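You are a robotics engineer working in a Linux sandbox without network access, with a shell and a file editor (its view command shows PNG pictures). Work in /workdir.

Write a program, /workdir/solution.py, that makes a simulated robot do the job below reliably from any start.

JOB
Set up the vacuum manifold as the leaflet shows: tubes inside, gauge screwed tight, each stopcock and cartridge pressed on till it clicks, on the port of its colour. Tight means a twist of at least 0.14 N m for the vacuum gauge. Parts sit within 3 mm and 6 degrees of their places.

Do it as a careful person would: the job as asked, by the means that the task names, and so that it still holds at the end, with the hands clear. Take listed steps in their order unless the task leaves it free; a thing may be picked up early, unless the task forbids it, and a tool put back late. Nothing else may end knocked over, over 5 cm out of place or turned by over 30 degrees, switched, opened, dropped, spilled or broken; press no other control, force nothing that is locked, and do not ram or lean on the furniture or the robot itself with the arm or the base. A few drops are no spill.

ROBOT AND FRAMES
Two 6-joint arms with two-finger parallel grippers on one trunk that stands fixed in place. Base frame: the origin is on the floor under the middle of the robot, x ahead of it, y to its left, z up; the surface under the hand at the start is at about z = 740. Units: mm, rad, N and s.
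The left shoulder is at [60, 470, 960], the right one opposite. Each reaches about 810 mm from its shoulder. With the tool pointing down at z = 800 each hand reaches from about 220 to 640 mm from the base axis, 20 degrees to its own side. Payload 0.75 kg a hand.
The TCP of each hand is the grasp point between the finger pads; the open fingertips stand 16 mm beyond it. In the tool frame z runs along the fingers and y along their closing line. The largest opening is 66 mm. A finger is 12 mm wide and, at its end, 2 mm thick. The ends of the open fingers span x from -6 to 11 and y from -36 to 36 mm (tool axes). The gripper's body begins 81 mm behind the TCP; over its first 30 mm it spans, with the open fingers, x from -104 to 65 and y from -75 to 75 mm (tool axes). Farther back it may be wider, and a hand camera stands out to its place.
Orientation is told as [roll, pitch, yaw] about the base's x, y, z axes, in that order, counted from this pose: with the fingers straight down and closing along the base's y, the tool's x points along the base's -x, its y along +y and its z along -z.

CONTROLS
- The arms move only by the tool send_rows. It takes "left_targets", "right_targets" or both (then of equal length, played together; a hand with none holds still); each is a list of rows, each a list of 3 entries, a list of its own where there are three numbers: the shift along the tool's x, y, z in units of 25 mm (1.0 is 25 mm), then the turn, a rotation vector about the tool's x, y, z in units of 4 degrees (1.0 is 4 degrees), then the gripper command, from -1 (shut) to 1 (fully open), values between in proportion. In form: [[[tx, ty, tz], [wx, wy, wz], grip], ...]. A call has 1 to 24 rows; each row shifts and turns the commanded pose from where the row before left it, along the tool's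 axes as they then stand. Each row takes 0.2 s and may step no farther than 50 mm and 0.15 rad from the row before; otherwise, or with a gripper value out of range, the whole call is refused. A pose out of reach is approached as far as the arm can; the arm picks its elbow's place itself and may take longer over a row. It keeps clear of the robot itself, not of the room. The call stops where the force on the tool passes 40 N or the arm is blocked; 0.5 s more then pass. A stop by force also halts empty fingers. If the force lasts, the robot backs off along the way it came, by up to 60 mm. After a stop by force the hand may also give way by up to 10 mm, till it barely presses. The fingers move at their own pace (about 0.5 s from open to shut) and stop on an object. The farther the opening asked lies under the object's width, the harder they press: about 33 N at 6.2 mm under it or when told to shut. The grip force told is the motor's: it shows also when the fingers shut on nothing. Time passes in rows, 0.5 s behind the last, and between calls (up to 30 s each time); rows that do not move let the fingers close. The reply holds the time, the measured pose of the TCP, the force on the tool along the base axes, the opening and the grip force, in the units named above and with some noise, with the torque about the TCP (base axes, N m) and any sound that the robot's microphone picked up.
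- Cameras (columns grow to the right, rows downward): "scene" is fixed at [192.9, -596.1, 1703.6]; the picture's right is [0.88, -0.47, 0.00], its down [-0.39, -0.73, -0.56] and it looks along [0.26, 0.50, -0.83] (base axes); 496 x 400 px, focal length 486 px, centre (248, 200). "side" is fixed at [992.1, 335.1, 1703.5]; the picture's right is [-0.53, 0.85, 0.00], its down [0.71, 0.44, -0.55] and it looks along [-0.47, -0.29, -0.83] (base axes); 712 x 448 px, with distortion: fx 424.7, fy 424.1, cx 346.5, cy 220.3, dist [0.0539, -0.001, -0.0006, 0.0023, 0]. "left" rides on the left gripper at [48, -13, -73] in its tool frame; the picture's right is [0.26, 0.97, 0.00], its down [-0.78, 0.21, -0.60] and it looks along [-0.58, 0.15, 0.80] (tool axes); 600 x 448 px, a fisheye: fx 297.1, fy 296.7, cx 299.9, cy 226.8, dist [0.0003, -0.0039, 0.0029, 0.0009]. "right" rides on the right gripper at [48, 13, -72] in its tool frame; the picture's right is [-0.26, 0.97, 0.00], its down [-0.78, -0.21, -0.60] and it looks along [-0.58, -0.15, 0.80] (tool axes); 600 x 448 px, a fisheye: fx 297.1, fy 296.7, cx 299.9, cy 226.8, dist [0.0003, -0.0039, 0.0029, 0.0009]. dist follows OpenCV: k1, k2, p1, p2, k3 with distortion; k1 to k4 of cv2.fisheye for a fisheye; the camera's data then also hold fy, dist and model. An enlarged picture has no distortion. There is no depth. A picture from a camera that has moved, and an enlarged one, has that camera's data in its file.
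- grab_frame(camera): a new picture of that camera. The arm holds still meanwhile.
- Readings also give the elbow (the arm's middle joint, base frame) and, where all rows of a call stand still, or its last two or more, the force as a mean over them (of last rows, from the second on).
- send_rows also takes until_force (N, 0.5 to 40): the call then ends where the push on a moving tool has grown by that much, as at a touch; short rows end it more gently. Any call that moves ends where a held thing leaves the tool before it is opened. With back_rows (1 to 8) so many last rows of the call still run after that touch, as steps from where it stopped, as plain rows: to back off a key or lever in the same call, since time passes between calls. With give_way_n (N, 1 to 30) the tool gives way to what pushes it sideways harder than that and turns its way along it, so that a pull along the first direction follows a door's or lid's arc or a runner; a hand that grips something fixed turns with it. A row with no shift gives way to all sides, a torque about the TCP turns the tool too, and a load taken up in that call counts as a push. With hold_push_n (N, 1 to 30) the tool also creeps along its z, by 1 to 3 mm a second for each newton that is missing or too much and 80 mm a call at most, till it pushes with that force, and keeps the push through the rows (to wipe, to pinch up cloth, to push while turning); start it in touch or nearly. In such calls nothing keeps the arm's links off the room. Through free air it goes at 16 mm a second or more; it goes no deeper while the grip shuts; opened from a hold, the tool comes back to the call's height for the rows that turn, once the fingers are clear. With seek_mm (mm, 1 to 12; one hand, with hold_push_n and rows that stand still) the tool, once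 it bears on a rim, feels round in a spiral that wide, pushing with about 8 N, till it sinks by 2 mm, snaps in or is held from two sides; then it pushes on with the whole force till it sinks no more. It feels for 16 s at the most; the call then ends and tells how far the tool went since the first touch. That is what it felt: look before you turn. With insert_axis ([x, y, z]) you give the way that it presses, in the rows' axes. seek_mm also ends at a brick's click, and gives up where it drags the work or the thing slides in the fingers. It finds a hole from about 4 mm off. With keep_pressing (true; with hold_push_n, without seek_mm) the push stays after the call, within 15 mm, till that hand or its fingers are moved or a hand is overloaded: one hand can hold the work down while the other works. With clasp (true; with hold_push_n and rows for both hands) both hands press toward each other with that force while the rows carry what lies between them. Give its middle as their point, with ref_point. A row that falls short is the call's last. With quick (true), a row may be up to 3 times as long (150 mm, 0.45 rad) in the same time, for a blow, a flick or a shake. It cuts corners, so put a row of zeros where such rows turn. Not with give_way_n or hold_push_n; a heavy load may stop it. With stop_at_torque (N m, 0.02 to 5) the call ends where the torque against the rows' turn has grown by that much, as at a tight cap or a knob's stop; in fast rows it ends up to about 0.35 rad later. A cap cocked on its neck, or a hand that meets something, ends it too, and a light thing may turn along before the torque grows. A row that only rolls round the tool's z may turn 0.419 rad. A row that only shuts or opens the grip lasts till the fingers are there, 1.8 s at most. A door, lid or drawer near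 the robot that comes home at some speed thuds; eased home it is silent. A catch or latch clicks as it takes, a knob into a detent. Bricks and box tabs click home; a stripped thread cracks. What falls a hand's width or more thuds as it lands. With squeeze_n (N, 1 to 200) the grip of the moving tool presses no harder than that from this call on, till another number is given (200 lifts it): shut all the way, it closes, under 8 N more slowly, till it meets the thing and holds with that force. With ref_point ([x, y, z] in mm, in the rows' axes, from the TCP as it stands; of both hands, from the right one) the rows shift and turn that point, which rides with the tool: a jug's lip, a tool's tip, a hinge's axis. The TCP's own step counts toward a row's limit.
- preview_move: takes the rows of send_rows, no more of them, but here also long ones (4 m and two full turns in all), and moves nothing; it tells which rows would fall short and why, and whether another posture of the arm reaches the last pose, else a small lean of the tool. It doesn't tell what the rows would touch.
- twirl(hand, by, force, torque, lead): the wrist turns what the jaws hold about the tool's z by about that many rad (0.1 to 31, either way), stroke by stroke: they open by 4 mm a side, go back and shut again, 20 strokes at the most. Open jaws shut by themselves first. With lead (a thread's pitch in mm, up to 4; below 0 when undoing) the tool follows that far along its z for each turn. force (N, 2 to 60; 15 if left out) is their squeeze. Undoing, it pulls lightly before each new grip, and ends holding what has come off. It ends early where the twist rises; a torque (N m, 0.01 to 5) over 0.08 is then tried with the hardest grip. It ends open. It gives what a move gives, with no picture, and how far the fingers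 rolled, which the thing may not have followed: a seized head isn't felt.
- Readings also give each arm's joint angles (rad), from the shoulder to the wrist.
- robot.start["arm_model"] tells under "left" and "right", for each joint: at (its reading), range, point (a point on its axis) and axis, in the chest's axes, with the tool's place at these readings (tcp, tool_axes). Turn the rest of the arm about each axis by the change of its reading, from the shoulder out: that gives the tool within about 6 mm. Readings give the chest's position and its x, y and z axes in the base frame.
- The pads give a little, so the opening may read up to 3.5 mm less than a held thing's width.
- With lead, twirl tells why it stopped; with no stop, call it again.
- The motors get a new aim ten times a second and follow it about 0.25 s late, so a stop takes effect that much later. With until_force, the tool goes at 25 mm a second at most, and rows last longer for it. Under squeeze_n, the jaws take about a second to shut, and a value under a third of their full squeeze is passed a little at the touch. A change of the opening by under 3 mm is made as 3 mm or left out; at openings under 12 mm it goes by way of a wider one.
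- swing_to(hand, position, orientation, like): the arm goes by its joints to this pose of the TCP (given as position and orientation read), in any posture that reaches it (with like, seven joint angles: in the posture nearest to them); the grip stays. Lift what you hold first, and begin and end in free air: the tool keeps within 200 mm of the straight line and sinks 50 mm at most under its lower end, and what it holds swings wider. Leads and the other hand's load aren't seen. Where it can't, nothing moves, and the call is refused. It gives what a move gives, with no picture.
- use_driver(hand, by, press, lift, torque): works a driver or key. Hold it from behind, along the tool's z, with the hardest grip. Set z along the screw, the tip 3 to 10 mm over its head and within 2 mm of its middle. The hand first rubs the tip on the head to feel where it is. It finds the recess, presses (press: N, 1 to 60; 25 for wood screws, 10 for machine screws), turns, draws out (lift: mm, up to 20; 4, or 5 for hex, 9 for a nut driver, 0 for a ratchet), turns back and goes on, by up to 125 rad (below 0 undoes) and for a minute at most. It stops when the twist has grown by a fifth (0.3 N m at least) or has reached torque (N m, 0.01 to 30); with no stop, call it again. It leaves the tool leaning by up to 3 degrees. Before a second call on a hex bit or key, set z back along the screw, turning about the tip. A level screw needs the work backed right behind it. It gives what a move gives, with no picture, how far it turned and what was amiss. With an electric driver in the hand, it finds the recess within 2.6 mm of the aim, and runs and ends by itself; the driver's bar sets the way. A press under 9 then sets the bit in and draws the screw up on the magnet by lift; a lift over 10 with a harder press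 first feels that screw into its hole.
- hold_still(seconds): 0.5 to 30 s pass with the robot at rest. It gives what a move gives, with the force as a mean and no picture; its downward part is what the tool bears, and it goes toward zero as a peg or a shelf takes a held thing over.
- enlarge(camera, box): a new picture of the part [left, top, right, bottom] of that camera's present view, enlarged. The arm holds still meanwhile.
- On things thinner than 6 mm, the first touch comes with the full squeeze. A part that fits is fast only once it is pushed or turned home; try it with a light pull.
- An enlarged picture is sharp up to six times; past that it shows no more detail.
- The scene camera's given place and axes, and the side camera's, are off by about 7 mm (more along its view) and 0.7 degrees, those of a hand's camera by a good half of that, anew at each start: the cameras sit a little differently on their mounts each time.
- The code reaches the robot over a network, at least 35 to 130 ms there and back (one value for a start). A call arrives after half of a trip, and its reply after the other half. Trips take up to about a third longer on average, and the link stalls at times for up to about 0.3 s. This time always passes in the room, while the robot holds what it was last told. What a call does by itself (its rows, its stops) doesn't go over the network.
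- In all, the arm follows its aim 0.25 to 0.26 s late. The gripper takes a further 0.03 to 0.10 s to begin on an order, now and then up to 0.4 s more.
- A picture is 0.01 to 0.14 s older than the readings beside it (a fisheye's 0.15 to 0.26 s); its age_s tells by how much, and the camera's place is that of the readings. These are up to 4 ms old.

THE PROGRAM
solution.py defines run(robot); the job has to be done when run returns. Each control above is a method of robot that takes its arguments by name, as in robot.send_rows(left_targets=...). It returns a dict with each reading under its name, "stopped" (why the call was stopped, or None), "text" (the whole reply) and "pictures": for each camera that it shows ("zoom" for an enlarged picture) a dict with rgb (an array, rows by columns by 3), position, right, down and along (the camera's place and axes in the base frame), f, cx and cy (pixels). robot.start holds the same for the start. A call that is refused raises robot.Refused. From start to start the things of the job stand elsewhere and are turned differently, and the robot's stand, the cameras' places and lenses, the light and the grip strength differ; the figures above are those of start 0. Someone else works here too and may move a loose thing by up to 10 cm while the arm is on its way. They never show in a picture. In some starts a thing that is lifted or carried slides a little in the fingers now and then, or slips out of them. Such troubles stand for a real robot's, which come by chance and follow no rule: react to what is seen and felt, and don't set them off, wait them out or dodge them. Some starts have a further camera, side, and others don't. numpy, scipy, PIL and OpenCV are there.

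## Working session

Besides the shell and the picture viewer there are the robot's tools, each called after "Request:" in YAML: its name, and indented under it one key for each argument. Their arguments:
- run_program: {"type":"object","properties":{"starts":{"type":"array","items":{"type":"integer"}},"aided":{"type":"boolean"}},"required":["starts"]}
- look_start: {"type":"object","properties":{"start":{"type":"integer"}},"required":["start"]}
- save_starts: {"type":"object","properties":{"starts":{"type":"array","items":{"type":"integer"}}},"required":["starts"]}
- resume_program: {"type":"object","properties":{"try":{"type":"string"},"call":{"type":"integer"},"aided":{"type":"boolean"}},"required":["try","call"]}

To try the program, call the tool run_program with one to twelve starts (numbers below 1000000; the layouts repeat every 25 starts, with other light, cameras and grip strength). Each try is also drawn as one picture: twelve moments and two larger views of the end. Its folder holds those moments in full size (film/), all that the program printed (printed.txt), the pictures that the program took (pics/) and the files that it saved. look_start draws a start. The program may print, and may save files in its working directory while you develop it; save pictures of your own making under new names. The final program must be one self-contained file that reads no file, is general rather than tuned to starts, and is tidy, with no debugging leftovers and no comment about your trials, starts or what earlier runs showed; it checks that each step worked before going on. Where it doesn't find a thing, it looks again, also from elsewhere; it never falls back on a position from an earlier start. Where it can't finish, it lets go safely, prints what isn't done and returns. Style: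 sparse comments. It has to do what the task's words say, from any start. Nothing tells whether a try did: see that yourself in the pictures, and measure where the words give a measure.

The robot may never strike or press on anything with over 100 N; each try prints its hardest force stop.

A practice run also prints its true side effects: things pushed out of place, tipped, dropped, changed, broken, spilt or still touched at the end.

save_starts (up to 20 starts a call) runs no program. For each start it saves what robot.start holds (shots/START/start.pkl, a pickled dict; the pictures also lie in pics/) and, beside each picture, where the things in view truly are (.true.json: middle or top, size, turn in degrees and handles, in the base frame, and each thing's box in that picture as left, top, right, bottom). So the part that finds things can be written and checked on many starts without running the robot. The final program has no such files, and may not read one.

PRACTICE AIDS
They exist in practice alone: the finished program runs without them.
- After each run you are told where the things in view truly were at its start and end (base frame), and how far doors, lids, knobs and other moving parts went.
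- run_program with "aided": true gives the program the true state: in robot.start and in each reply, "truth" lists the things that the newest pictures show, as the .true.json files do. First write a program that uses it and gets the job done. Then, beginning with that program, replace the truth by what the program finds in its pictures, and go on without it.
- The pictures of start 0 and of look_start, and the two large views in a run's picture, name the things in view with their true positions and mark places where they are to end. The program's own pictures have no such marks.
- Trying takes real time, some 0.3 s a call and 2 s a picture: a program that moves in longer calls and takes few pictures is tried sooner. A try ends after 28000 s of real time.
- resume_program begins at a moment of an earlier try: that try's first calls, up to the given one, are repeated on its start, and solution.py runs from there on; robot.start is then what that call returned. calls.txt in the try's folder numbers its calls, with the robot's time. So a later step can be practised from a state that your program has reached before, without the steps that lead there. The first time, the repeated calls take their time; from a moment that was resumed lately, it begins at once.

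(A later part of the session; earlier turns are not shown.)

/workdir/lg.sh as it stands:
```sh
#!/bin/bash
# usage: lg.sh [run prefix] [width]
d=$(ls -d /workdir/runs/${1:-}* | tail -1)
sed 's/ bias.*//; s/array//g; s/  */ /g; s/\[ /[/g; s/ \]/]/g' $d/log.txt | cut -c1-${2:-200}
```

```bash
cd /workdir && ./lg.sh 060_start145 170 | awk '/= draw_tank/{f=1} /put_carrier/{f=0} f' > tmp/l.txt; wc -l tmp/l.txt; head -75 tmp/l.txt; grep -E "tank_place|TRUTH|RETRY|>>" tmp/l.txt | tail -40 | cut -c1-150
```

```text
479 tmp/l.txt
[35] ===== draw_tank
[35] tank_place [320. 20. 740.] -80.0 0.8s
[36] travel left [498.3 147.3 878.6] miss [-0.7 -0.1 -3.4] 0.4 deg gap 66.0 str 471 q5 0.85
[37] measure left tank (([526.1, 25.6, 741.9]), -80.5, 'lean 0.3') sc 0.82 sh 0.42 n 170 d [1.4 3.6 3.9] [0.2 0.2 0.] 0.4s
[38] slide left [497.9 147.8 876.7] miss [-0. 1.6 -2.2] 0.5 deg gap 34.0 str 473 q5 0.86
[39] slide left [497.9 147.8 840.7] miss [0.7 0.8 -2.2] 0.6 deg gap 34.0 str 469 q5 0.81
[40] measure left tank (([525.2, 24.6, 742.2]), -80.7, 'lean 0.6') sc 0.69 sh 0.37 n 127 d [1.9 -1. 2.8] [0.7 -0.6 -0.3] 0.4s
[41] slide left [496.3 147.9 839.5] miss [0.1 -1.2 -0.3] 0.4 deg gap 34.0 str 463 q5 0.78
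[42] slide left [496.3 147.9 839.5] miss [-0.6 1.8 -0.9] 0.4 deg gap 34.0 str 463 q5 0.79
[43] slide left [496.3 147.9 839.5] miss [0.4 0.2 0.2] 0.1 deg gap 34.0 str 463 q5 0.78
[44] travel right [537.9 -99.6 877.8] miss [-0. 0.1 -1.3] 0.1 deg gap 66.0 str 487 q5 0.56
[45] measure right tank FAIL sc 0.64 sh 0.56 n 162 d [-0.2 -3.8 1.9] [-1.4 -0.1 0.2] 0.4s
[46] travel right [425.3 -3.4 944.1] miss [0.2 0.4 -1.2] 0.3 deg gap 66.0 str 550 q5 1.12
[47] measure right tank (([526.3, 25.4, 740.1]), -79.7, 'lean 0.9') sc 0.68 sh 0.81 n 284 d [1. 0.2 -0.3] [0.1 0.9 0.9] 0.5s
[48] travel right [538.6 -99.5 877.8] miss [-0.4 0.4 -2.5] 0.6 deg gap 66.0 str 487 q5 0.56
[49] slide right [538.6 -99.5 873.8] miss [0.1 0.8 1.1] 0.2 deg gap 34.0 str 486 q5 0.54
[50] slide right [538.6 -99.5 837.8] miss [1.7 1.6 14.5] 1.5 deg gap 32.9 str 484 q5 0.50
[51] measure right tank FAIL sc 0.54 sh 0.51 n 113 d [14.2 13.5 0.1] [-0.1 -0.4 -2.3] 0.4s
[52] slide right [538.6 -99.5 837.8] miss [2.3 1.6 14.3] 1.5 deg gap 33.1 str 484 q5 0.50
[53] slide right [538.6 -99.5 837.8] miss [2.3 1.5 14.1] 1.4 deg gap 33.0 str 484 q5 0.50
[54] slide right [538.6 -99.5 837.8] miss [2.7 1.6 14.3] 1.5 deg gap 33.1 str 484 q5 0.50
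[55] slide right [538.6 -99.5 837.8] miss [2.7 1.5 14.3] 1.6 deg gap 33.1 str 484 q5 0.50
[56] jaws [('left', 0.0, 7.9, 28.2, ([499.1, 148.2, 842.3])), ('right', 0.0, 0.0, 20.7, ([541.3, -97.6, 852.2]))]
[57] jaws [('left', 34, 33.9, 0.0, ([500.3, 147.8, 843.3])), ('right', 34, 33.4, 0.0, ([541.6, -99. , 851.6]))]
[58] slide left [500.3 147.8 888.3] miss [-1.2 1.6 -1.] 0.4 deg gap 33.9 str 469 q5 0.84
[59] slide right [541.6 -99. 896.7] miss [-1.2 0.6 -2.] 0.7 deg gap 34.0 str 488 q5 0.55
[60] travel right [329.9 -423.1 990.] miss [1.7 0.4 -2.] 0.8 deg gap 34.0 str 357 q5 1.31
[61] travel left [452.6 44.3 966.2] miss [-0.9 1.5 -2.5] 0.5 deg gap 65.8 str 580 q5 1.48
[62] measure left tank (([525.9, 25.7, 739.4]), -80.8, 'lean 0.2') sc 0.96 sh 0.87 n 492 d [0.6 -0.3 -1.] [0.1 -0.2 -0.3] 0.1s
[62] tank_place [320. 20. 740.] -80.0 0.7s
[63] travel left [497.8 148.9 878.4] miss [0.4 -0.2 0.9] 0.2 deg gap 65.8 str 469 q5 0.85
[64] measure left tank (([528.2, 25.4, 740.4]), -81.1, 'lean 0.7') sc 0.91 sh 0.49 n 252 d [2.2 2.1 1.] [0.5 -0.8 -0.7] 0.4s
[65] slide left [500.5 149.3 873.2] miss [0.1 -0. 0.] 0.3 deg gap 33.9 str 466 q5 0.82
[66] slide left [500.5 149.3 837.2] miss [-0. -0.3 -0.9] 0.3 deg gap 33.9 str 462 q5 0.76
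[67] measure left tank (([527.3, 26.8, 740.3]), -80.6, 'lean 0.2') sc 0.75 sh 0.39 n 126 d [-0.4 1.7 0.1] [-0.2 0.3 0.2] 0.3s
[68] slide left [499.5 149.2 839.] miss [-0.5 0.4 -0.9] 0.2 deg gap 33.9 str 466 q5 0.79
[69] travel right [538.3 -99. 877.6] miss [-1.4 0.7 -1.2] 0.5 deg gap 66.0 str 487 q5 0.54
[70] measure right tank (([524.4, 26.8, 742.2]), -80.9, 'lean 1.0') sc 0.70 sh 0.53 n 170 d [-1.2 -2.7 2.6] [-1.3 -0. -0.1] 0.4s
[71] slide right [537.6 -98.4 875.9] miss [-1.7 0.3 -1.4] 0.6 deg gap 34.0 str 491 q5 0.56
[72] slide right [537.6 -98.4 839.9] miss [2.3 0.9 12.5] 1.2 deg gap 32.7 str 488 q5 0.53
[73] measure right tank FAIL sc 0.49 sh 0.46 n 103 d [-0.3 -2.4 0.3] [-0.5 0.5 0.6] 0.4s
[74] slide right [537.6 -98.4 839.9] miss [3.1 1.1 12.7] 1.2 deg gap 32.7 str 488 q5 0.52
[75] slide right [537.6 -98.4 839.9] miss [3. 1.1 12.6] 1.4 deg gap 32.5 str 488 q5 0.52
[76] slide right [537.6 -98.4 839.9] miss [3.3 1.2 12.6] 1.4 deg gap 32.5 str 488 q5 0.52
[77] slide right [537.6 -98.4 839.9] miss [3.3 1.1 12.7] 1.4 deg gap 32.9 str 488 q5 0.52
[78] jaws [('left', 0.0, 7.9, 27.5, ([499. , 148.2, 838.1])), ('right', 0.0, 0.0, 21.8, ([539.4, -95.5, 852.4]))]
[79] jaws [('left', 34, 34.0, 0.0, ([499.2, 147.7, 838.1])), ('right', 34, 32.5, 0.0, ([540.2, -96.8, 852.4]))]
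[80] slide left [499.2 147.7 883.1] miss [-0.1 0.1 -0.5] 0.3 deg gap 34.0 str 473 q5 0.86
[81] slide right [540.3 -97. 897.5] miss [-1.8 2.3 -4.9] 0.7 deg gap 34.0 str 494 q5 0.58
[82] travel right [329.9 -423.1 990.] miss [1.9 1.1 -4.1] 1.1 deg gap 34.0 str 359 q5 1.31
[83] travel left [454.4 45.7 966.2] miss [-1.5 -0.5 -1.4] 0.7 deg gap 66.0 str 580 q5 1.48
[84] measure left tank (([525.9, 25.7, 739.6]), -80.9, 'lean 0.2') sc 0.97 sh 0.88 n 505 d [2. -3.3 -1.2] [0.1 -0.1 -0.] 0.1s
[84] tank_place [320. 10. 740.] -80.0 0.8s
[85] travel left [498.5 149.1 878.3] miss [0.2 -1.4 1.] 0.1 deg gap 66.0 str 469 q5 0.84
[86] measure left tank (([527.6, 26. , 740.4]), -81.1, 'lean 0.6') sc 0.97 sh 0.49 n 265 d [1. 1.4 0.7] [0.4 -0.6 -0.2] 0.2s
[87] slide left [499.8 149.8 873.4] miss [0.7 0. -1.3] 0.2 deg gap 34.0 str 466 q5 0.81
[88] slide left [499.8 149.8 837.4] miss [0.2 1. -1.2] 0.4 deg gap 34.0 str 462 q5 0.76
[89] measure left tank (([528.9, 27.1, 740.4]), -81.6, 'lean 0.4') sc 0.73 sh 0.38 n 126 d [-0.4 2.5 0.4] [0.4 -0.3 -0.6] 0.3s
[90] slide left [502.4 150.6 838.] miss [0.4 1.1 -1.8] 0.1 deg gap 34.0 str 463 q5 0.75
[91] slide left [502.4 150.6 838.] miss [0.5 1.2 -0.1] 0.4 deg gap 34.0 str 463 q5 0.76
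[92] slide left [502.4 150.6 838.] miss [0.3 0.6 0.4] 0.2 deg gap 34.0 str 463 q5 0.76
[93] travel right [538.5 -98.9 877.6] miss [-3.3 4.4 -2.8] 0.7 deg gap 66.0 str 489 q5 0.56
[94] measure right tank FAIL sc 0.61 sh 0.46 n 127 d [-3.9 -2.8 3.2] [-0.7 -0.3 0.2] 0.4s
[95] travel right [427. -2.6 944.1] miss [-2.4 1.4 -4.] 0.4 deg gap 66.0 str 551 q5 1.11
[96] measure right tank (([526. , 25.1, 739.5]), -80.0, 'lean 0.9') sc 0.68 sh 0.80 n 289 d [1.4 -2.5 -0.8] [-0.3 1. 1.1] 0.5s
[97] travel right [538.8 -99.3 877.5] miss [-1.1 0.2 -7.] 0.6 deg gap 66.0 str 488 q5 0.56
[98] slide right [538.8 -99.3 873.5] miss [-0.4 -0. -1.9] 0.2 deg gap 34.0 str 487 q5 0.55
[99] slide right [538.8 -99.3 837.5] miss [2.6 0.2 12.] 1.3 deg gap 32.5 str 485 q5 0.51
[100] measure right tank FAIL sc 0.53 sh 0.42 n 95 d [-1.4 -2.4 1.5] [-0.1 -0.1 0.2] 0.4s
[101] slide right [538.8 -99.3 837.5] miss [2.8 0.5 11.9] 1.3 deg gap 32.1 str 485 q5 0.51
[102] slide right [538.8 -99.3 837.5] miss [2.8 0.6 11.9] 1.2 deg gap 31.9 str 485 q5 0.51
[103] slide right [538.8 -99.3 837.5] miss [2.9 0.4 11.7] 1.2 deg gap 32.2 str 485 q5 0.50
[104] slide right [538.8 -99.3 837.5] miss [2.9 0.5 11.8] 1.2 deg gap 32.2 str 485 q5 0.50
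[105] jaws [('left', 0.0, 7.9, 27.9, ([502.5, 150.8, 839.2])), ('right', 0.0, 0.0, 20.2, ([539.4, -94.6, 849.6]))]
[106] jaws [('left', 34, 33.9, 0.1, ([502.6, 151.2, 839.])), ('right', 34, 32.2, 0.0, ([541. , -97.8, 849.3]))]
[35] tank_place [320. 20. 740.] -80.0 0.8s
[62] tank_place [320. 20. 740.] -80.0 0.7s
[84] tank_place [320. 10. 740.] -80.0 0.8s
[111] tank_place [320. 10. 740.] -80.0 0.8s
[137] RETRY Failed('the tank cannot be drawn near')
[143] TRUTH [('manifold tank', [527.0, 46.0, 793.0], 0, -80.0)]
[143] tank_place [330. 10. 740.] -80.0 0.8s
[173] tank_place [330. 10. 740.] -80.0 0.7s
[201] tank_place [320. 10. 740.] -80.0 0.7s
[226] tank_place [320. 10. 740.] -80.0 0.8s
[250] RETRY Failed('the tank cannot be drawn near')
[256] TRUTH [('manifold tank', [317.0, -3.0, 793.0], 0, -80.0)]
[256] tank_place [320. 10. 740.] -80.0 0.8s
[279] tank_place [320. 10. 740.] -80.0 0.8s
[304] tank_place [320. 10. 740.] -80.0 0.8s
[329] tank_place [320. 10. 740.] -80.0 0.8s
[353] RETRY Failed('the tank cannot be drawn near')
[359] TRUTH [('manifold tank', [317.0, -3.0, 793.0], 0, -80.0)]
[359] tank_place [320. 10. 740.] -80.0 0.8s
[386] tank_place [320. 10. 740.] -80.0 0.9s
[411] tank_place [320. 10. 740.] -80.0 0.9s
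[435] tank_place [320. 10. 740.] -80.0 0.8s
[459] RETRY Failed('the tank cannot be drawn near')
[465] TRUTH [('manifold tank', [318.0, -2.0, 793.0], 0, -79.0)]
[465] tank_place [320. 10. 740.] -80.0 0.9s
[489] tank_place [320. 10. 740.] -80.0 0.8s
[514] tank_place [320. 20. 740.] -80.0 0.8s
```

```bash
cd /workdir; ls; wc -l src/*.py core.py; cat tmp/l.txt | head -150
```

```text
__pycache__
ba.py
build.sh
core.py
dev.py
kin.py
lg.sh
models.py
mont.py
pics
plot.py
runs
shots
solution.py
src
start0
t.py
t2.py
tmp
vis.py
   112 src/a_geometry.py
   215 src/b_shapes.py
   227 src/c_vision.py
   158 src/d_arm.py
   180 src/e_room.py
   318 src/f_skills.py
   233 src/g_handling.py
   567 src/h_job.py
  2010 core.py
  4020 total
[35] ===== draw_tank
[35] tank_place [320. 20. 740.] -80.0 0.8s
[36] travel left [498.3 147.3 878.6] miss [-0.7 -0.1 -3.4] 0.4 deg gap 66.0 str 471 q5 0.85
[37] measure left tank (([526.1, 25.6, 741.9]), -80.5, 'lean 0.3') sc 0.82 sh 0.42 n 170 d [1.4 3.6 3.9] [0.2 0.2 0.] 0.4s
[38] slide left [497.9 147.8 876.7] miss [-0. 1.6 -2.2] 0.5 deg gap 34.0 str 473 q5 0.86
[39] slide left [497.9 147.8 840.7] miss [0.7 0.8 -2.2] 0.6 deg gap 34.0 str 469 q5 0.81
[40] measure left tank (([525.2, 24.6, 742.2]), -80.7, 'lean 0.6') sc 0.69 sh 0.37 n 127 d [1.9 -1. 2.8] [0.7 -0.6 -0.3] 0.4s
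[41] slide left [496.3 147.9 839.5] miss [0.1 -1.2 -0.3] 0.4 deg gap 34.0 str 463 q5 0.78
[42] slide left [496.3 147.9 839.5] miss [-0.6 1.8 -0.9] 0.4 deg gap 34.0 str 463 q5 0.79
[43] slide left [496.3 147.9 839.5] miss [0.4 0.2 0.2] 0.1 deg gap 34.0 str 463 q5 0.78
[44] travel right [537.9 -99.6 877.8] miss [-0. 0.1 -1.3] 0.1 deg gap 66.0 str 487 q5 0.56
[45] measure right tank FAIL sc 0.64 sh 0.56 n 162 d [-0.2 -3.8 1.9] [-1.4 -0.1 0.2] 0.4s
[46] travel right [425.3 -3.4 944.1] miss [0.2 0.4 -1.2] 0.3 deg gap 66.0 str 550 q5 1.12
[47] measure right tank (([526.3, 25.4, 740.1]), -79.7, 'lean 0.9') sc 0.68 sh 0.81 n 284 d [1. 0.2 -0.3] [0.1 0.9 0.9] 0.5s
[48] travel right [538.6 -99.5 877.8] miss [-0.4 0.4 -2.5] 0.6 deg gap 66.0 str 487 q5 0.56
[49] slide right [538.6 -99.5 873.8] miss [0.1 0.8 1.1] 0.2 deg gap 34.0 str 486 q5 0.54
[50] slide right [538.6 -99.5 837.8] miss [1.7 1.6 14.5] 1.5 deg gap 32.9 str 484 q5 0.50
[51] measure right tank FAIL sc 0.54 sh 0.51 n 113 d [14.2 13.5 0.1] [-0.1 -0.4 -2.3] 0.4s
[52] slide right [538.6 -99.5 837.8] miss [2.3 1.6 14.3] 1.5 deg gap 33.1 str 484 q5 0.50
[53] slide right [538.6 -99.5 837.8] miss [2.3 1.5 14.1] 1.4 deg gap 33.0 str 484 q5 0.50
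[54] slide right [538.6 -99.5 837.8] miss [2.7 1.6 14.3] 1.5 deg gap 33.1 str 484 q5 0.50
[55] slide right [538.6 -99.5 837.8] miss [2.7 1.5 14.3] 1.6 deg gap 33.1 str 484 q5 0.50
[56] jaws [('left', 0.0, 7.9, 28.2, ([499.1, 148.2, 842.3])), ('right', 0.0, 0.0, 20.7, ([541.3, -97.6, 852.2]))]
[57] jaws [('left', 34, 33.9, 0.0, ([500.3, 147.8, 843.3])), ('right', 34, 33.4, 0.0, ([541.6, -99. , 851.6]))]
[58] slide left [500.3 147.8 888.3] miss [-1.2 1.6 -1.] 0.4 deg gap 33.9 str 469 q5 0.84
[59] slide right [541.6 -99. 896.7] miss [-1.2 0.6 -2.] 0.7 deg gap 34.0 str 488 q5 0.55
[60] travel right [329.9 -423.1 990.] miss [1.7 0.4 -2.] 0.8 deg gap 34.0 str 357 q5 1.31
[61] travel left [452.6 44.3 966.2] miss [-0.9 1.5 -2.5] 0.5 deg gap 65.8 str 580 q5 1.48
[62] measure left tank (([525.9, 25.7, 739.4]), -80.8, 'lean 0.2') sc 0.96 sh 0.87 n 492 d [0.6 -0.3 -1.] [0.1 -0.2 -0.3] 0.1s
[62] tank_place [320. 20. 740.] -80.0 0.7s
[63] travel left [497.8 148.9 878.4] miss [0.4 -0.2 0.9] 0.2 deg gap 65.8 str 469 q5 0.85
[64] measure left tank (([528.2, 25.4, 740.4]), -81.1, 'lean 0.7') sc 0.91 sh 0.49 n 252 d [2.2 2.1 1.] [0.5 -0.8 -0.7] 0.4s
[65] slide left [500.5 149.3 873.2] miss [0.1 -0. 0.] 0.3 deg gap 33.9 str 466 q5 0.82
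[66] slide left [500.5 149.3 837.2] miss [-0. -0.3 -0.9] 0.3 deg gap 33.9 str 462 q5 0.76
[67] measure left tank (([527.3, 26.8, 740.3]), -80.6, 'lean 0.2') sc 0.75 sh 0.39 n 126 d [-0.4 1.7 0.1] [-0.2 0.3 0.2] 0.3s
[68] slide left [499.5 149.2 839.] miss [-0.5 0.4 -0.9] 0.2 deg gap 33.9 str 466 q5 0.79
[69] travel right [538.3 -99. 877.6] miss [-1.4 0.7 -1.2] 0.5 deg gap 66.0 str 487 q5 0.54
[70] measure right tank (([524.4, 26.8, 742.2]), -80.9, 'lean 1.0') sc 0.70 sh 0.53 n 170 d [-1.2 -2.7 2.6] [-1.3 -0. -0.1] 0.4s
[71] slide right [537.6 -98.4 875.9] miss [-1.7 0.3 -1.4] 0.6 deg gap 34.0 str 491 q5 0.56
[72] slide right [537.6 -98.4 839.9] miss [2.3 0.9 12.5] 1.2 deg gap 32.7 str 488 q5 0.53
[73] measure right tank FAIL sc 0.49 sh 0.46 n 103 d [-0.3 -2.4 0.3] [-0.5 0.5 0.6] 0.4s
[74] slide right [537.6 -98.4 839.9] miss [3.1 1.1 12.7] 1.2 deg gap 32.7 str 488 q5 0.52
[75] slide right [537.6 -98.4 839.9] miss [3. 1.1 12.6] 1.4 deg gap 32.5 str 488 q5 0.52
[76] slide right [537.6 -98.4 839.9] miss [3.3 1.2 12.6] 1.4 deg gap 32.5 str 488 q5 0.52
[77] slide right [537.6 -98.4 839.9] miss [3.3 1.1 12.7] 1.4 deg gap 32.9 str 488 q5 0.52
[78] jaws [('left', 0.0, 7.9, 27.5, ([499. , 148.2, 838.1])), ('right', 0.0, 0.0, 21.8, ([539.4, -95.5, 852.4]))]
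[79] jaws [('left', 34, 34.0, 0.0, ([499.2, 147.7, 838.1])), ('right', 34, 32.5, 0.0, ([540.2, -96.8, 852.4]))]
[80] slide left [499.2 147.7 883.1] miss [-0.1 0.1 -0.5] 0.3 deg gap 34.0 str 473 q5 0.86
[81] slide right [540.3 -97. 897.5] miss [-1.8 2.3 -4.9] 0.7 deg gap 34.0 str 494 q5 0.58
[82] travel right [329.9 -423.1 990.] miss [1.9 1.1 -4.1] 1.1 deg gap 34.0 str 359 q5 1.31
[83] travel left [454.4 45.7 966.2] miss [-1.5 -0.5 -1.4] 0.7 deg gap 66.0 str 580 q5 1.48
[84] measure left tank (([525.9, 25.7, 739.6]), -80.9, 'lean 0.2') sc 0.97 sh 0.88 n 505 d [2. -3.3 -1.2] [0.1 -0.1 -0.] 0.1s
[84] tank_place [320. 10. 740.] -80.0 0.8s
[85] travel left [498.5 149.1 878.3] miss [0.2 -1.4 1.] 0.1 deg gap 66.0 str 469 q5 0.84
[86] measure left tank (([527.6, 26. , 740.4]), -81.1, 'lean 0.6') sc 0.97 sh 0.49 n 265 d [1. 1.4 0.7] [0.4 -0.6 -0.2] 0.2s
[87] slide left [499.8 149.8 873.4] miss [0.7 0. -1.3] 0.2 deg gap 34.0 str 466 q5 0.81
[88] slide left [499.8 149.8 837.4] miss [0.2 1. -1.2] 0.4 deg gap 34.0 str 462 q5 0.76
[89] measure left tank (([528.9, 27.1, 740.4]), -81.6, 'lean 0.4') sc 0.73 sh 0.38 n 126 d [-0.4 2.5 0.4] [0.4 -0.3 -0.6] 0.3s
[90] slide left [502.4 150.6 838.] miss [0.4 1.1 -1.8] 0.1 deg gap 34.0 str 463 q5 0.75
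[91] slide left [502.4 150.6 838.] miss [0.5 1.2 -0.1] 0.4 deg gap 34.0 str 463 q5 0.76
[92] slide left [502.4 150.6 838.] miss [0.3 0.6 0.4] 0.2 deg gap 34.0 str 463 q5 0.76
[93] travel right [538.5 -98.9 877.6] miss [-3.3 4.4 -2.8] 0.7 deg gap 66.0 str 489 q5 0.56
[94] measure right tank FAIL sc 0.61 sh 0.46 n 127 d [-3.9 -2.8 3.2] [-0.7 -0.3 0.2] 0.4s
[95] travel right [427. -2.6 944.1] miss [-2.4 1.4 -4.] 0.4 deg gap 66.0 str 551 q5 1.11
[96] measure right tank (([526. , 25.1, 739.5]), -80.0, 'lean 0.9') sc 0.68 sh 0.80 n 289 d [1.4 -2.5 -0.8] [-0.3 1. 1.1] 0.5s
[97] travel right [538.8 -99.3 877.5] miss [-1.1 0.2 -7.] 0.6 deg gap 66.0 str 488 q5 0.56
[98] slide right [538.8 -99.3 873.5] miss [-0.4 -0. -1.9] 0.2 deg gap 34.0 str 487 q5 0.55
[99] slide right [538.8 -99.3 837.5] miss [2.6 0.2 12.] 1.3 deg gap 32.5 str 485 q5 0.51
[100] measure right tank FAIL sc 0.53 sh 0.42 n 95 d [-1.4 -2.4 1.5] [-0.1 -0.1 0.2] 0.4s
[101] slide right [538.8 -99.3 837.5] miss [2.8 0.5 11.9] 1.3 deg gap 32.1 str 485 q5 0.51
[102] slide right [538.8 -99.3 837.5] miss [2.8 0.6 11.9] 1.2 deg gap 31.9 str 485 q5 0.51
[103] slide right [538.8 -99.3 837.5] miss [2.9 0.4 11.7] 1.2 deg gap 32.2 str 485 q5 0.50
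[104] slide right [538.8 -99.3 837.5] miss [2.9 0.5 11.8] 1.2 deg gap 32.2 str 485 q5 0.50
[105] jaws [('left', 0.0, 7.9, 27.9, ([502.5, 150.8, 839.2])), ('right', 0.0, 0.0, 20.2, ([539.4, -94.6, 849.6]))]
[106] jaws [('left', 34, 33.9, 0.1, ([502.6, 151.2, 839.])), ('right', 34, 32.2, 0.0, ([541. , -97.8, 849.3]))]
[107] slide left [502.6 151.2 884.] miss [-0.7 0.4 -0.1] 0.3 deg gap 33.9 str 467 q5 0.81
[108] slide right [541. -97.9 894.3] miss [-3. 3.1 -5.9] 1.0 deg gap 34.0 str 489 q5 0.55
[109] travel right [329.9 -423.1 990.] miss [2.8 1.7 -5.3] 1.5 deg gap 34.0 str 357 q5 1.30
[110] travel left [453.8 44.7 966.2] miss [-1. 1.8 -2.1] 0.4 deg gap 65.8 str 579 q5 1.47
[111] measure left tank (([527.5, 27.5, 739.7]), -80.6, 'lean 0.2') sc 0.97 sh 0.88 n 505 d [-1.4 0.7 -0.3] [0.2 -0.1 0.4] 0.1s
[111] tank_place [320. 10. 740.] -80.0 0.8s
[112] travel left [499.7 149.3 878.1] miss [1.2 0.8 0.6] 0.3 deg gap 65.8 str 468 q5 0.83
[113] measure left tank (([528.1, 27.7, 739.3]), -80.7, 'lean 0.4') sc 0.89 sh 0.56 n 285 d [-1.2 1.2 -0.6] [0.2 -0.4 0.2] 0.4s
[114] slide left [499.9 151.1 872.6] miss [1.2 0.4 0.3] 0.2 deg gap 33.9 str 465 q5 0.82
[115] slide left [499.9 151.1 836.6] miss [1.3 0.2 0.7] 0.2 deg gap 33.9 str 462 q5 0.77
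[116] measure left tank (([529.5, 28.3, 740.5]), -81.3, 'lean 0.3') sc 0.78 sh 0.38 n 136 d [-1.4 2.6 0.9] [0.3 -0.3 -0.4] 0.4s
[117] slide left [502.3 151.7 838.2] miss [1.1 1.5 -0.1] 0.3 deg gap 33.9 str 462 q5 0.76
[118] slide left [502.3 151.7 838.2] miss [0.9 0.1 1.6] 0.4 deg gap 33.9 str 462 q5 0.76
[119] travel right [538.9 -98.7 877.3] miss [-5.7 4.5 -5.3] 0.8 deg gap 66.0 str 488 q5 0.56
[120] measure right tank FAIL sc 0.63 sh 0.47 n 138 d [-2. -3.8 2.7] [-1.2 -0.5 -0.] 0.4s
[121] travel right [427.2 -2.4 944.1] miss [-3.7 1.1 -5.8] 0.7 deg gap 66.0 str 551 q5 1.11
[122] measure right tank (([526.4, 28.6, 740.8]), -80.5, 'lean 0.1') sc 0.69 sh 0.80 n 291 d [-2.6 -1.1 1.2] [-0.1 0.1 0.5] 0.5s
[123] travel right [539. -98.6 877.4] miss [-1.8 1.3 -8.7] 0.8 deg gap 66.0 str 489 q5 0.56
[124] slide right [539. -98.6 873.4] miss [-0.8 0.6 -4.3] 0.6 deg gap 34.0 str 488 q5 0.56
[125] slide right [539. -98.6 837.4] miss [2.8 1.2 12.6] 0.8 deg gap 32.4 str 486 q5 0.52
[126] measure right tank FAIL sc 0.51 sh 0.50 n 113 d [10.9 11.9 0.] [-0.4 0.2 0.1] 0.4s
[127] slide right [539. -98.6 837.4] miss [3.8 1.5 12.3] 1.5 deg gap 32.4 str 486 q5 0.51
[128] slide right [539. -98.6 837.4] miss [3.9 1.3 12.4] 1.4 deg gap 32.9 str 486 q5 0.51
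[129] slide right [539. -98.6 837.4] miss [3.8 1.3 12.2] 1.6 deg gap 32.7 str 486 q5 0.51
[130] slide right [539. -98.6 837.4] miss [3.8 1.1 12.3] 1.6 deg gap 33.1 str 486 q5 0.51
[131] jaws [('left', 0.0, 7.9, 28.6, ([501.2, 151.9, 838.9])), ('right', 0.0, 0.0, 21.7, ([542. , -97.2, 848.]))]
[132] jaws [('left', 34, 33.9, 0.1, ([501. , 152.2, 838.5])), ('right', 34, 32.9, 0.0, ([542.7, -98.3, 848.]))]
[133] slide left [501. 152.2 883.5] miss [-0.2 0.3 0.8] 0.4 deg gap 33.9 str 466 q5 0.82
[134] slide right [542.7 -98.4 893.] miss [-2.4 -0.6 -10.7] 1.0 deg gap 34.0 str 491 q5 0.56
[135] travel right [329.9 -423.1 990.] miss [1.2 -0.2 -7.6] 1.7 deg gap 34.0 str 358 q5 1.30
[136] travel left [454. 45.4 966.2] miss [-0.4 0.9 -1.5] 0.2 deg gap 65.8 str 579 q5 1.47
[137] measure left tank (([527.6, 28. , 739.9]), -80.5, 'lean 0.1') sc 0.96 sh 0.88 n 492 d [-1.2 0.5 -0.] [0.1 0. 0.5] 0.1s
[137] RETRY Failed('the tank cannot be drawn near')
[137] checkpoint retry137
[138] slide left [453.4 46.2 964.7] miss [-0.6 -0.3 0.8] 0.3 deg gap 65.8 str 578 q5 1.48
[139] slide right [329.6 -423.4 982.1] miss [0.2 0.3 -1.3] 0.6 deg gap 34.0 str 356 q5 1.30
[143] TRUTH [('manifold tank', [527.0, 46.0, 793.0], 0, -80.0)]
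[143] tank_place [330. 10. 740.] -80.0 0.8s
[144] travel left [499.9 149.9 878.1] miss [1.7 -1. 2.3] 0.4 deg gap 65.8 str 468 q5 0.84
[145] measure left tank (([527.6, 27.7, 739.5]), -80.8, 'lean 0.4') sc 0.88 sh 0.56 n 283 d [-0.7 0.3 -0.4] [0.1 -0.5 0.2] 0.4s
[146] slide left [499.6 151.2 872.8] miss [0.8 -0.3 0.5] 0.5 deg gap 33.9 str 465 q5 0.82
[147] slide left [499.6 151.2 836.8] miss [0.6 -0.3 0.6] 0.4 deg gap 33.9 str 461 q5 0.76
[148] measure left tank (([527.2, 28. , 740.6]), -80.8, 'lean 0.5') sc 0.71 sh 0.40 n 137 d [-1.1 -0.1 0.9] [0.5 -0.2 0.1] 0.4s
[149] slide left [498.7 151.1 838.3] miss [-0.1 -0.2 0.1] 0.3 deg gap 33.9 str 460 q5 0.77
[150] travel right [539. -98.4 877.4] miss [-3. 0.7 -9.9] 1.0 deg gap 66.0 str 489 q5 0.56
[151] measure right tank (([528.1, 56.8, 740.3]), -81.9, 'lean 0.6') sc 0.69 sh 0.39 n 132 d [-28.1 7. 0.] [0.7 -0.7 -1.1] 0.4s
[152] travel right [427.3 28.4 944.1] miss [-1.5 -0.5 -8.4] 1.0 deg gap 66.0 str 576 q5 1.22
[153] measure right tank (([523.3, 58.3, 739.7]), -80.2, 'lean 0.4') sc 0.86 sh 0.80 n 391 d [-1.6 -4.8 -0.5] [0.3 0.3 1.4] 0.5s
[154] travel right [535.8 -67.5 877.5] miss [-1.5 -0.5 -10.7] 1.2 deg gap 66.0 str 509 q5 0.64
[155] measure right tank (([524.3, 58.5, 739.4]), -79.9, 'lean 0.4') sc 0.76 sh 0.43 n 161 d [-1.1 -0.7 -0.7] [-0.3 0.5 0.9] 0.4s
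[156] slide right [538.4 -67.2 872.2] miss [-0.3 -0. -5.] 0.4 deg gap 34.0 str 508 q5 0.60
[157] slide right [538.4 -67.2 836.2] miss [-0.5 -0.7 -6.] 0.7 deg gap 33.8 str 506 q5 0.56
[158] measure right tank (([523.5, 59.3, 741.]), -79.6, 'lean 0.6') sc 0.85 sh 0.34 n 112 d [-2.1 -1.8 1.6] [-0.4 0.8 0.9] 0.3s
[159] slide right [538.4 -66.7 837.3] miss [-1. -0.5 -7.4] 0.7 deg gap 34.0 str 505 q5 0.55
[160] slide right [538.4 -66.7 837.3] miss [-1. -0.4 -7.2] 0.6 deg gap 34.0 str 505 q5 0.54
[161] slide right [538.4 -66.7 837.3] miss [-1.5 -0.5 -7.2] 0.8 deg gap 34.0 str 505 q5 0.54
[162] slide right [538.4 -66.7 837.3] miss [-1.2 -2.6 -7.] 0.9 deg gap 34.0 str 505 q5 0.55
[163] jaws [('left', 0.0, 7.9, 27.8, ([498.2, 150.6, 842.4])), ('right', 0.0, 7.9, 27.7, ([537.1, -67.7, 831.4]))]
[167] jaws [('left', 34, 33.9, 0.1, ([302.7, 103.1, 842.6])), ('right', 34, 33.9, 0.1, ([343.8, -117.2, 831.4]))]
[168] slide left [302.7 103.1 887.6] miss [-0.4 -0.5 0.4] 0.2 deg gap 33.9 str 410 q5 1.06
[169] slide right [343.6 -117.5 876.2] miss [-0.8 -2.7 -5.7] 0.7 deg gap 33.9 str 355 q5 0.64
[171] travel right [329.9 -423.1 990.] miss [0. -2.3 -3.6] 0.9 deg gap 33.9 str 356 q5 1.31
[172] travel left [290.6 2.7 978.3] miss [-0.8 0.5 -0.8] 0.3 deg gap 65.8 str 561 q5 1.61
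[173] measure left tank (([335.4, -10.7, 739.9]), -80.1, 'lean 0.3') sc 0.82 sh 0.80 n 371 d [21.6 1.2 -0.1] [0.4 -0.1 -0.3] 0.5s
[173] tank_place [330. 10. 740.] -80.0 0.7s
[174] travel left [313.4 113.1 881.] miss [-0.6 -0.9 0.6] 0.3 deg gap 65.8 str 451 q5 1.13
[175] measure left tank (([338.7, -17.8, 740.]), -80.0, 'lean 0.7') sc 0.87 sh 0.52 n 247 d [7.9 2.5 0.1] [0.6 -0.4 0.] 0.4s
[176] travel left [297.9 -11.3 978.3] miss [-1. 0.8 -2.8] 0.3 deg gap 65.8 str 577 q5 1.67
[177] measure left tank (([335. , -17.6, 740.1]), -80.1, 'lean 0.2') sc 0.98 sh 0.88 n 504 d [0.8 -3.1 -0.1] [0. 0.2 -0.] 0.1s
[178] travel left [314.2 106.7 881.1] miss [1. -1.5 0.5] 0.2 deg gap 65.8 str 458 q5 1.15
[179] slide left [314.2 106.7 877.1] miss [1.2 -1.1 2.1] 0.3 deg gap 33.9 str 457 q5 1.14
[180] slide left [314.2 106.7 841.1] miss [-0.3 -0.5 -0.9] 0.4 deg gap 33.9 str 449 q5 1.04
[181] measure left tank (([337. , -16.2, 737.7]), -79.8, 'lean 1.0') sc 0.91 sh 0.42 n 226 d [-0.3 1.5 -2.4] [0.4 -0.9 0.2] 0.4s
[182] slide left [313.8 108.9 836.8] miss [0.3 -0.6 0.8] 0.2 deg gap 33.9 str 443 q5 1.00
[183] travel right [357.7 -140.4 880.8] miss [-1. -2.6 -1.7] 0.4 deg gap 65.8 str 455 q5 1.11
```

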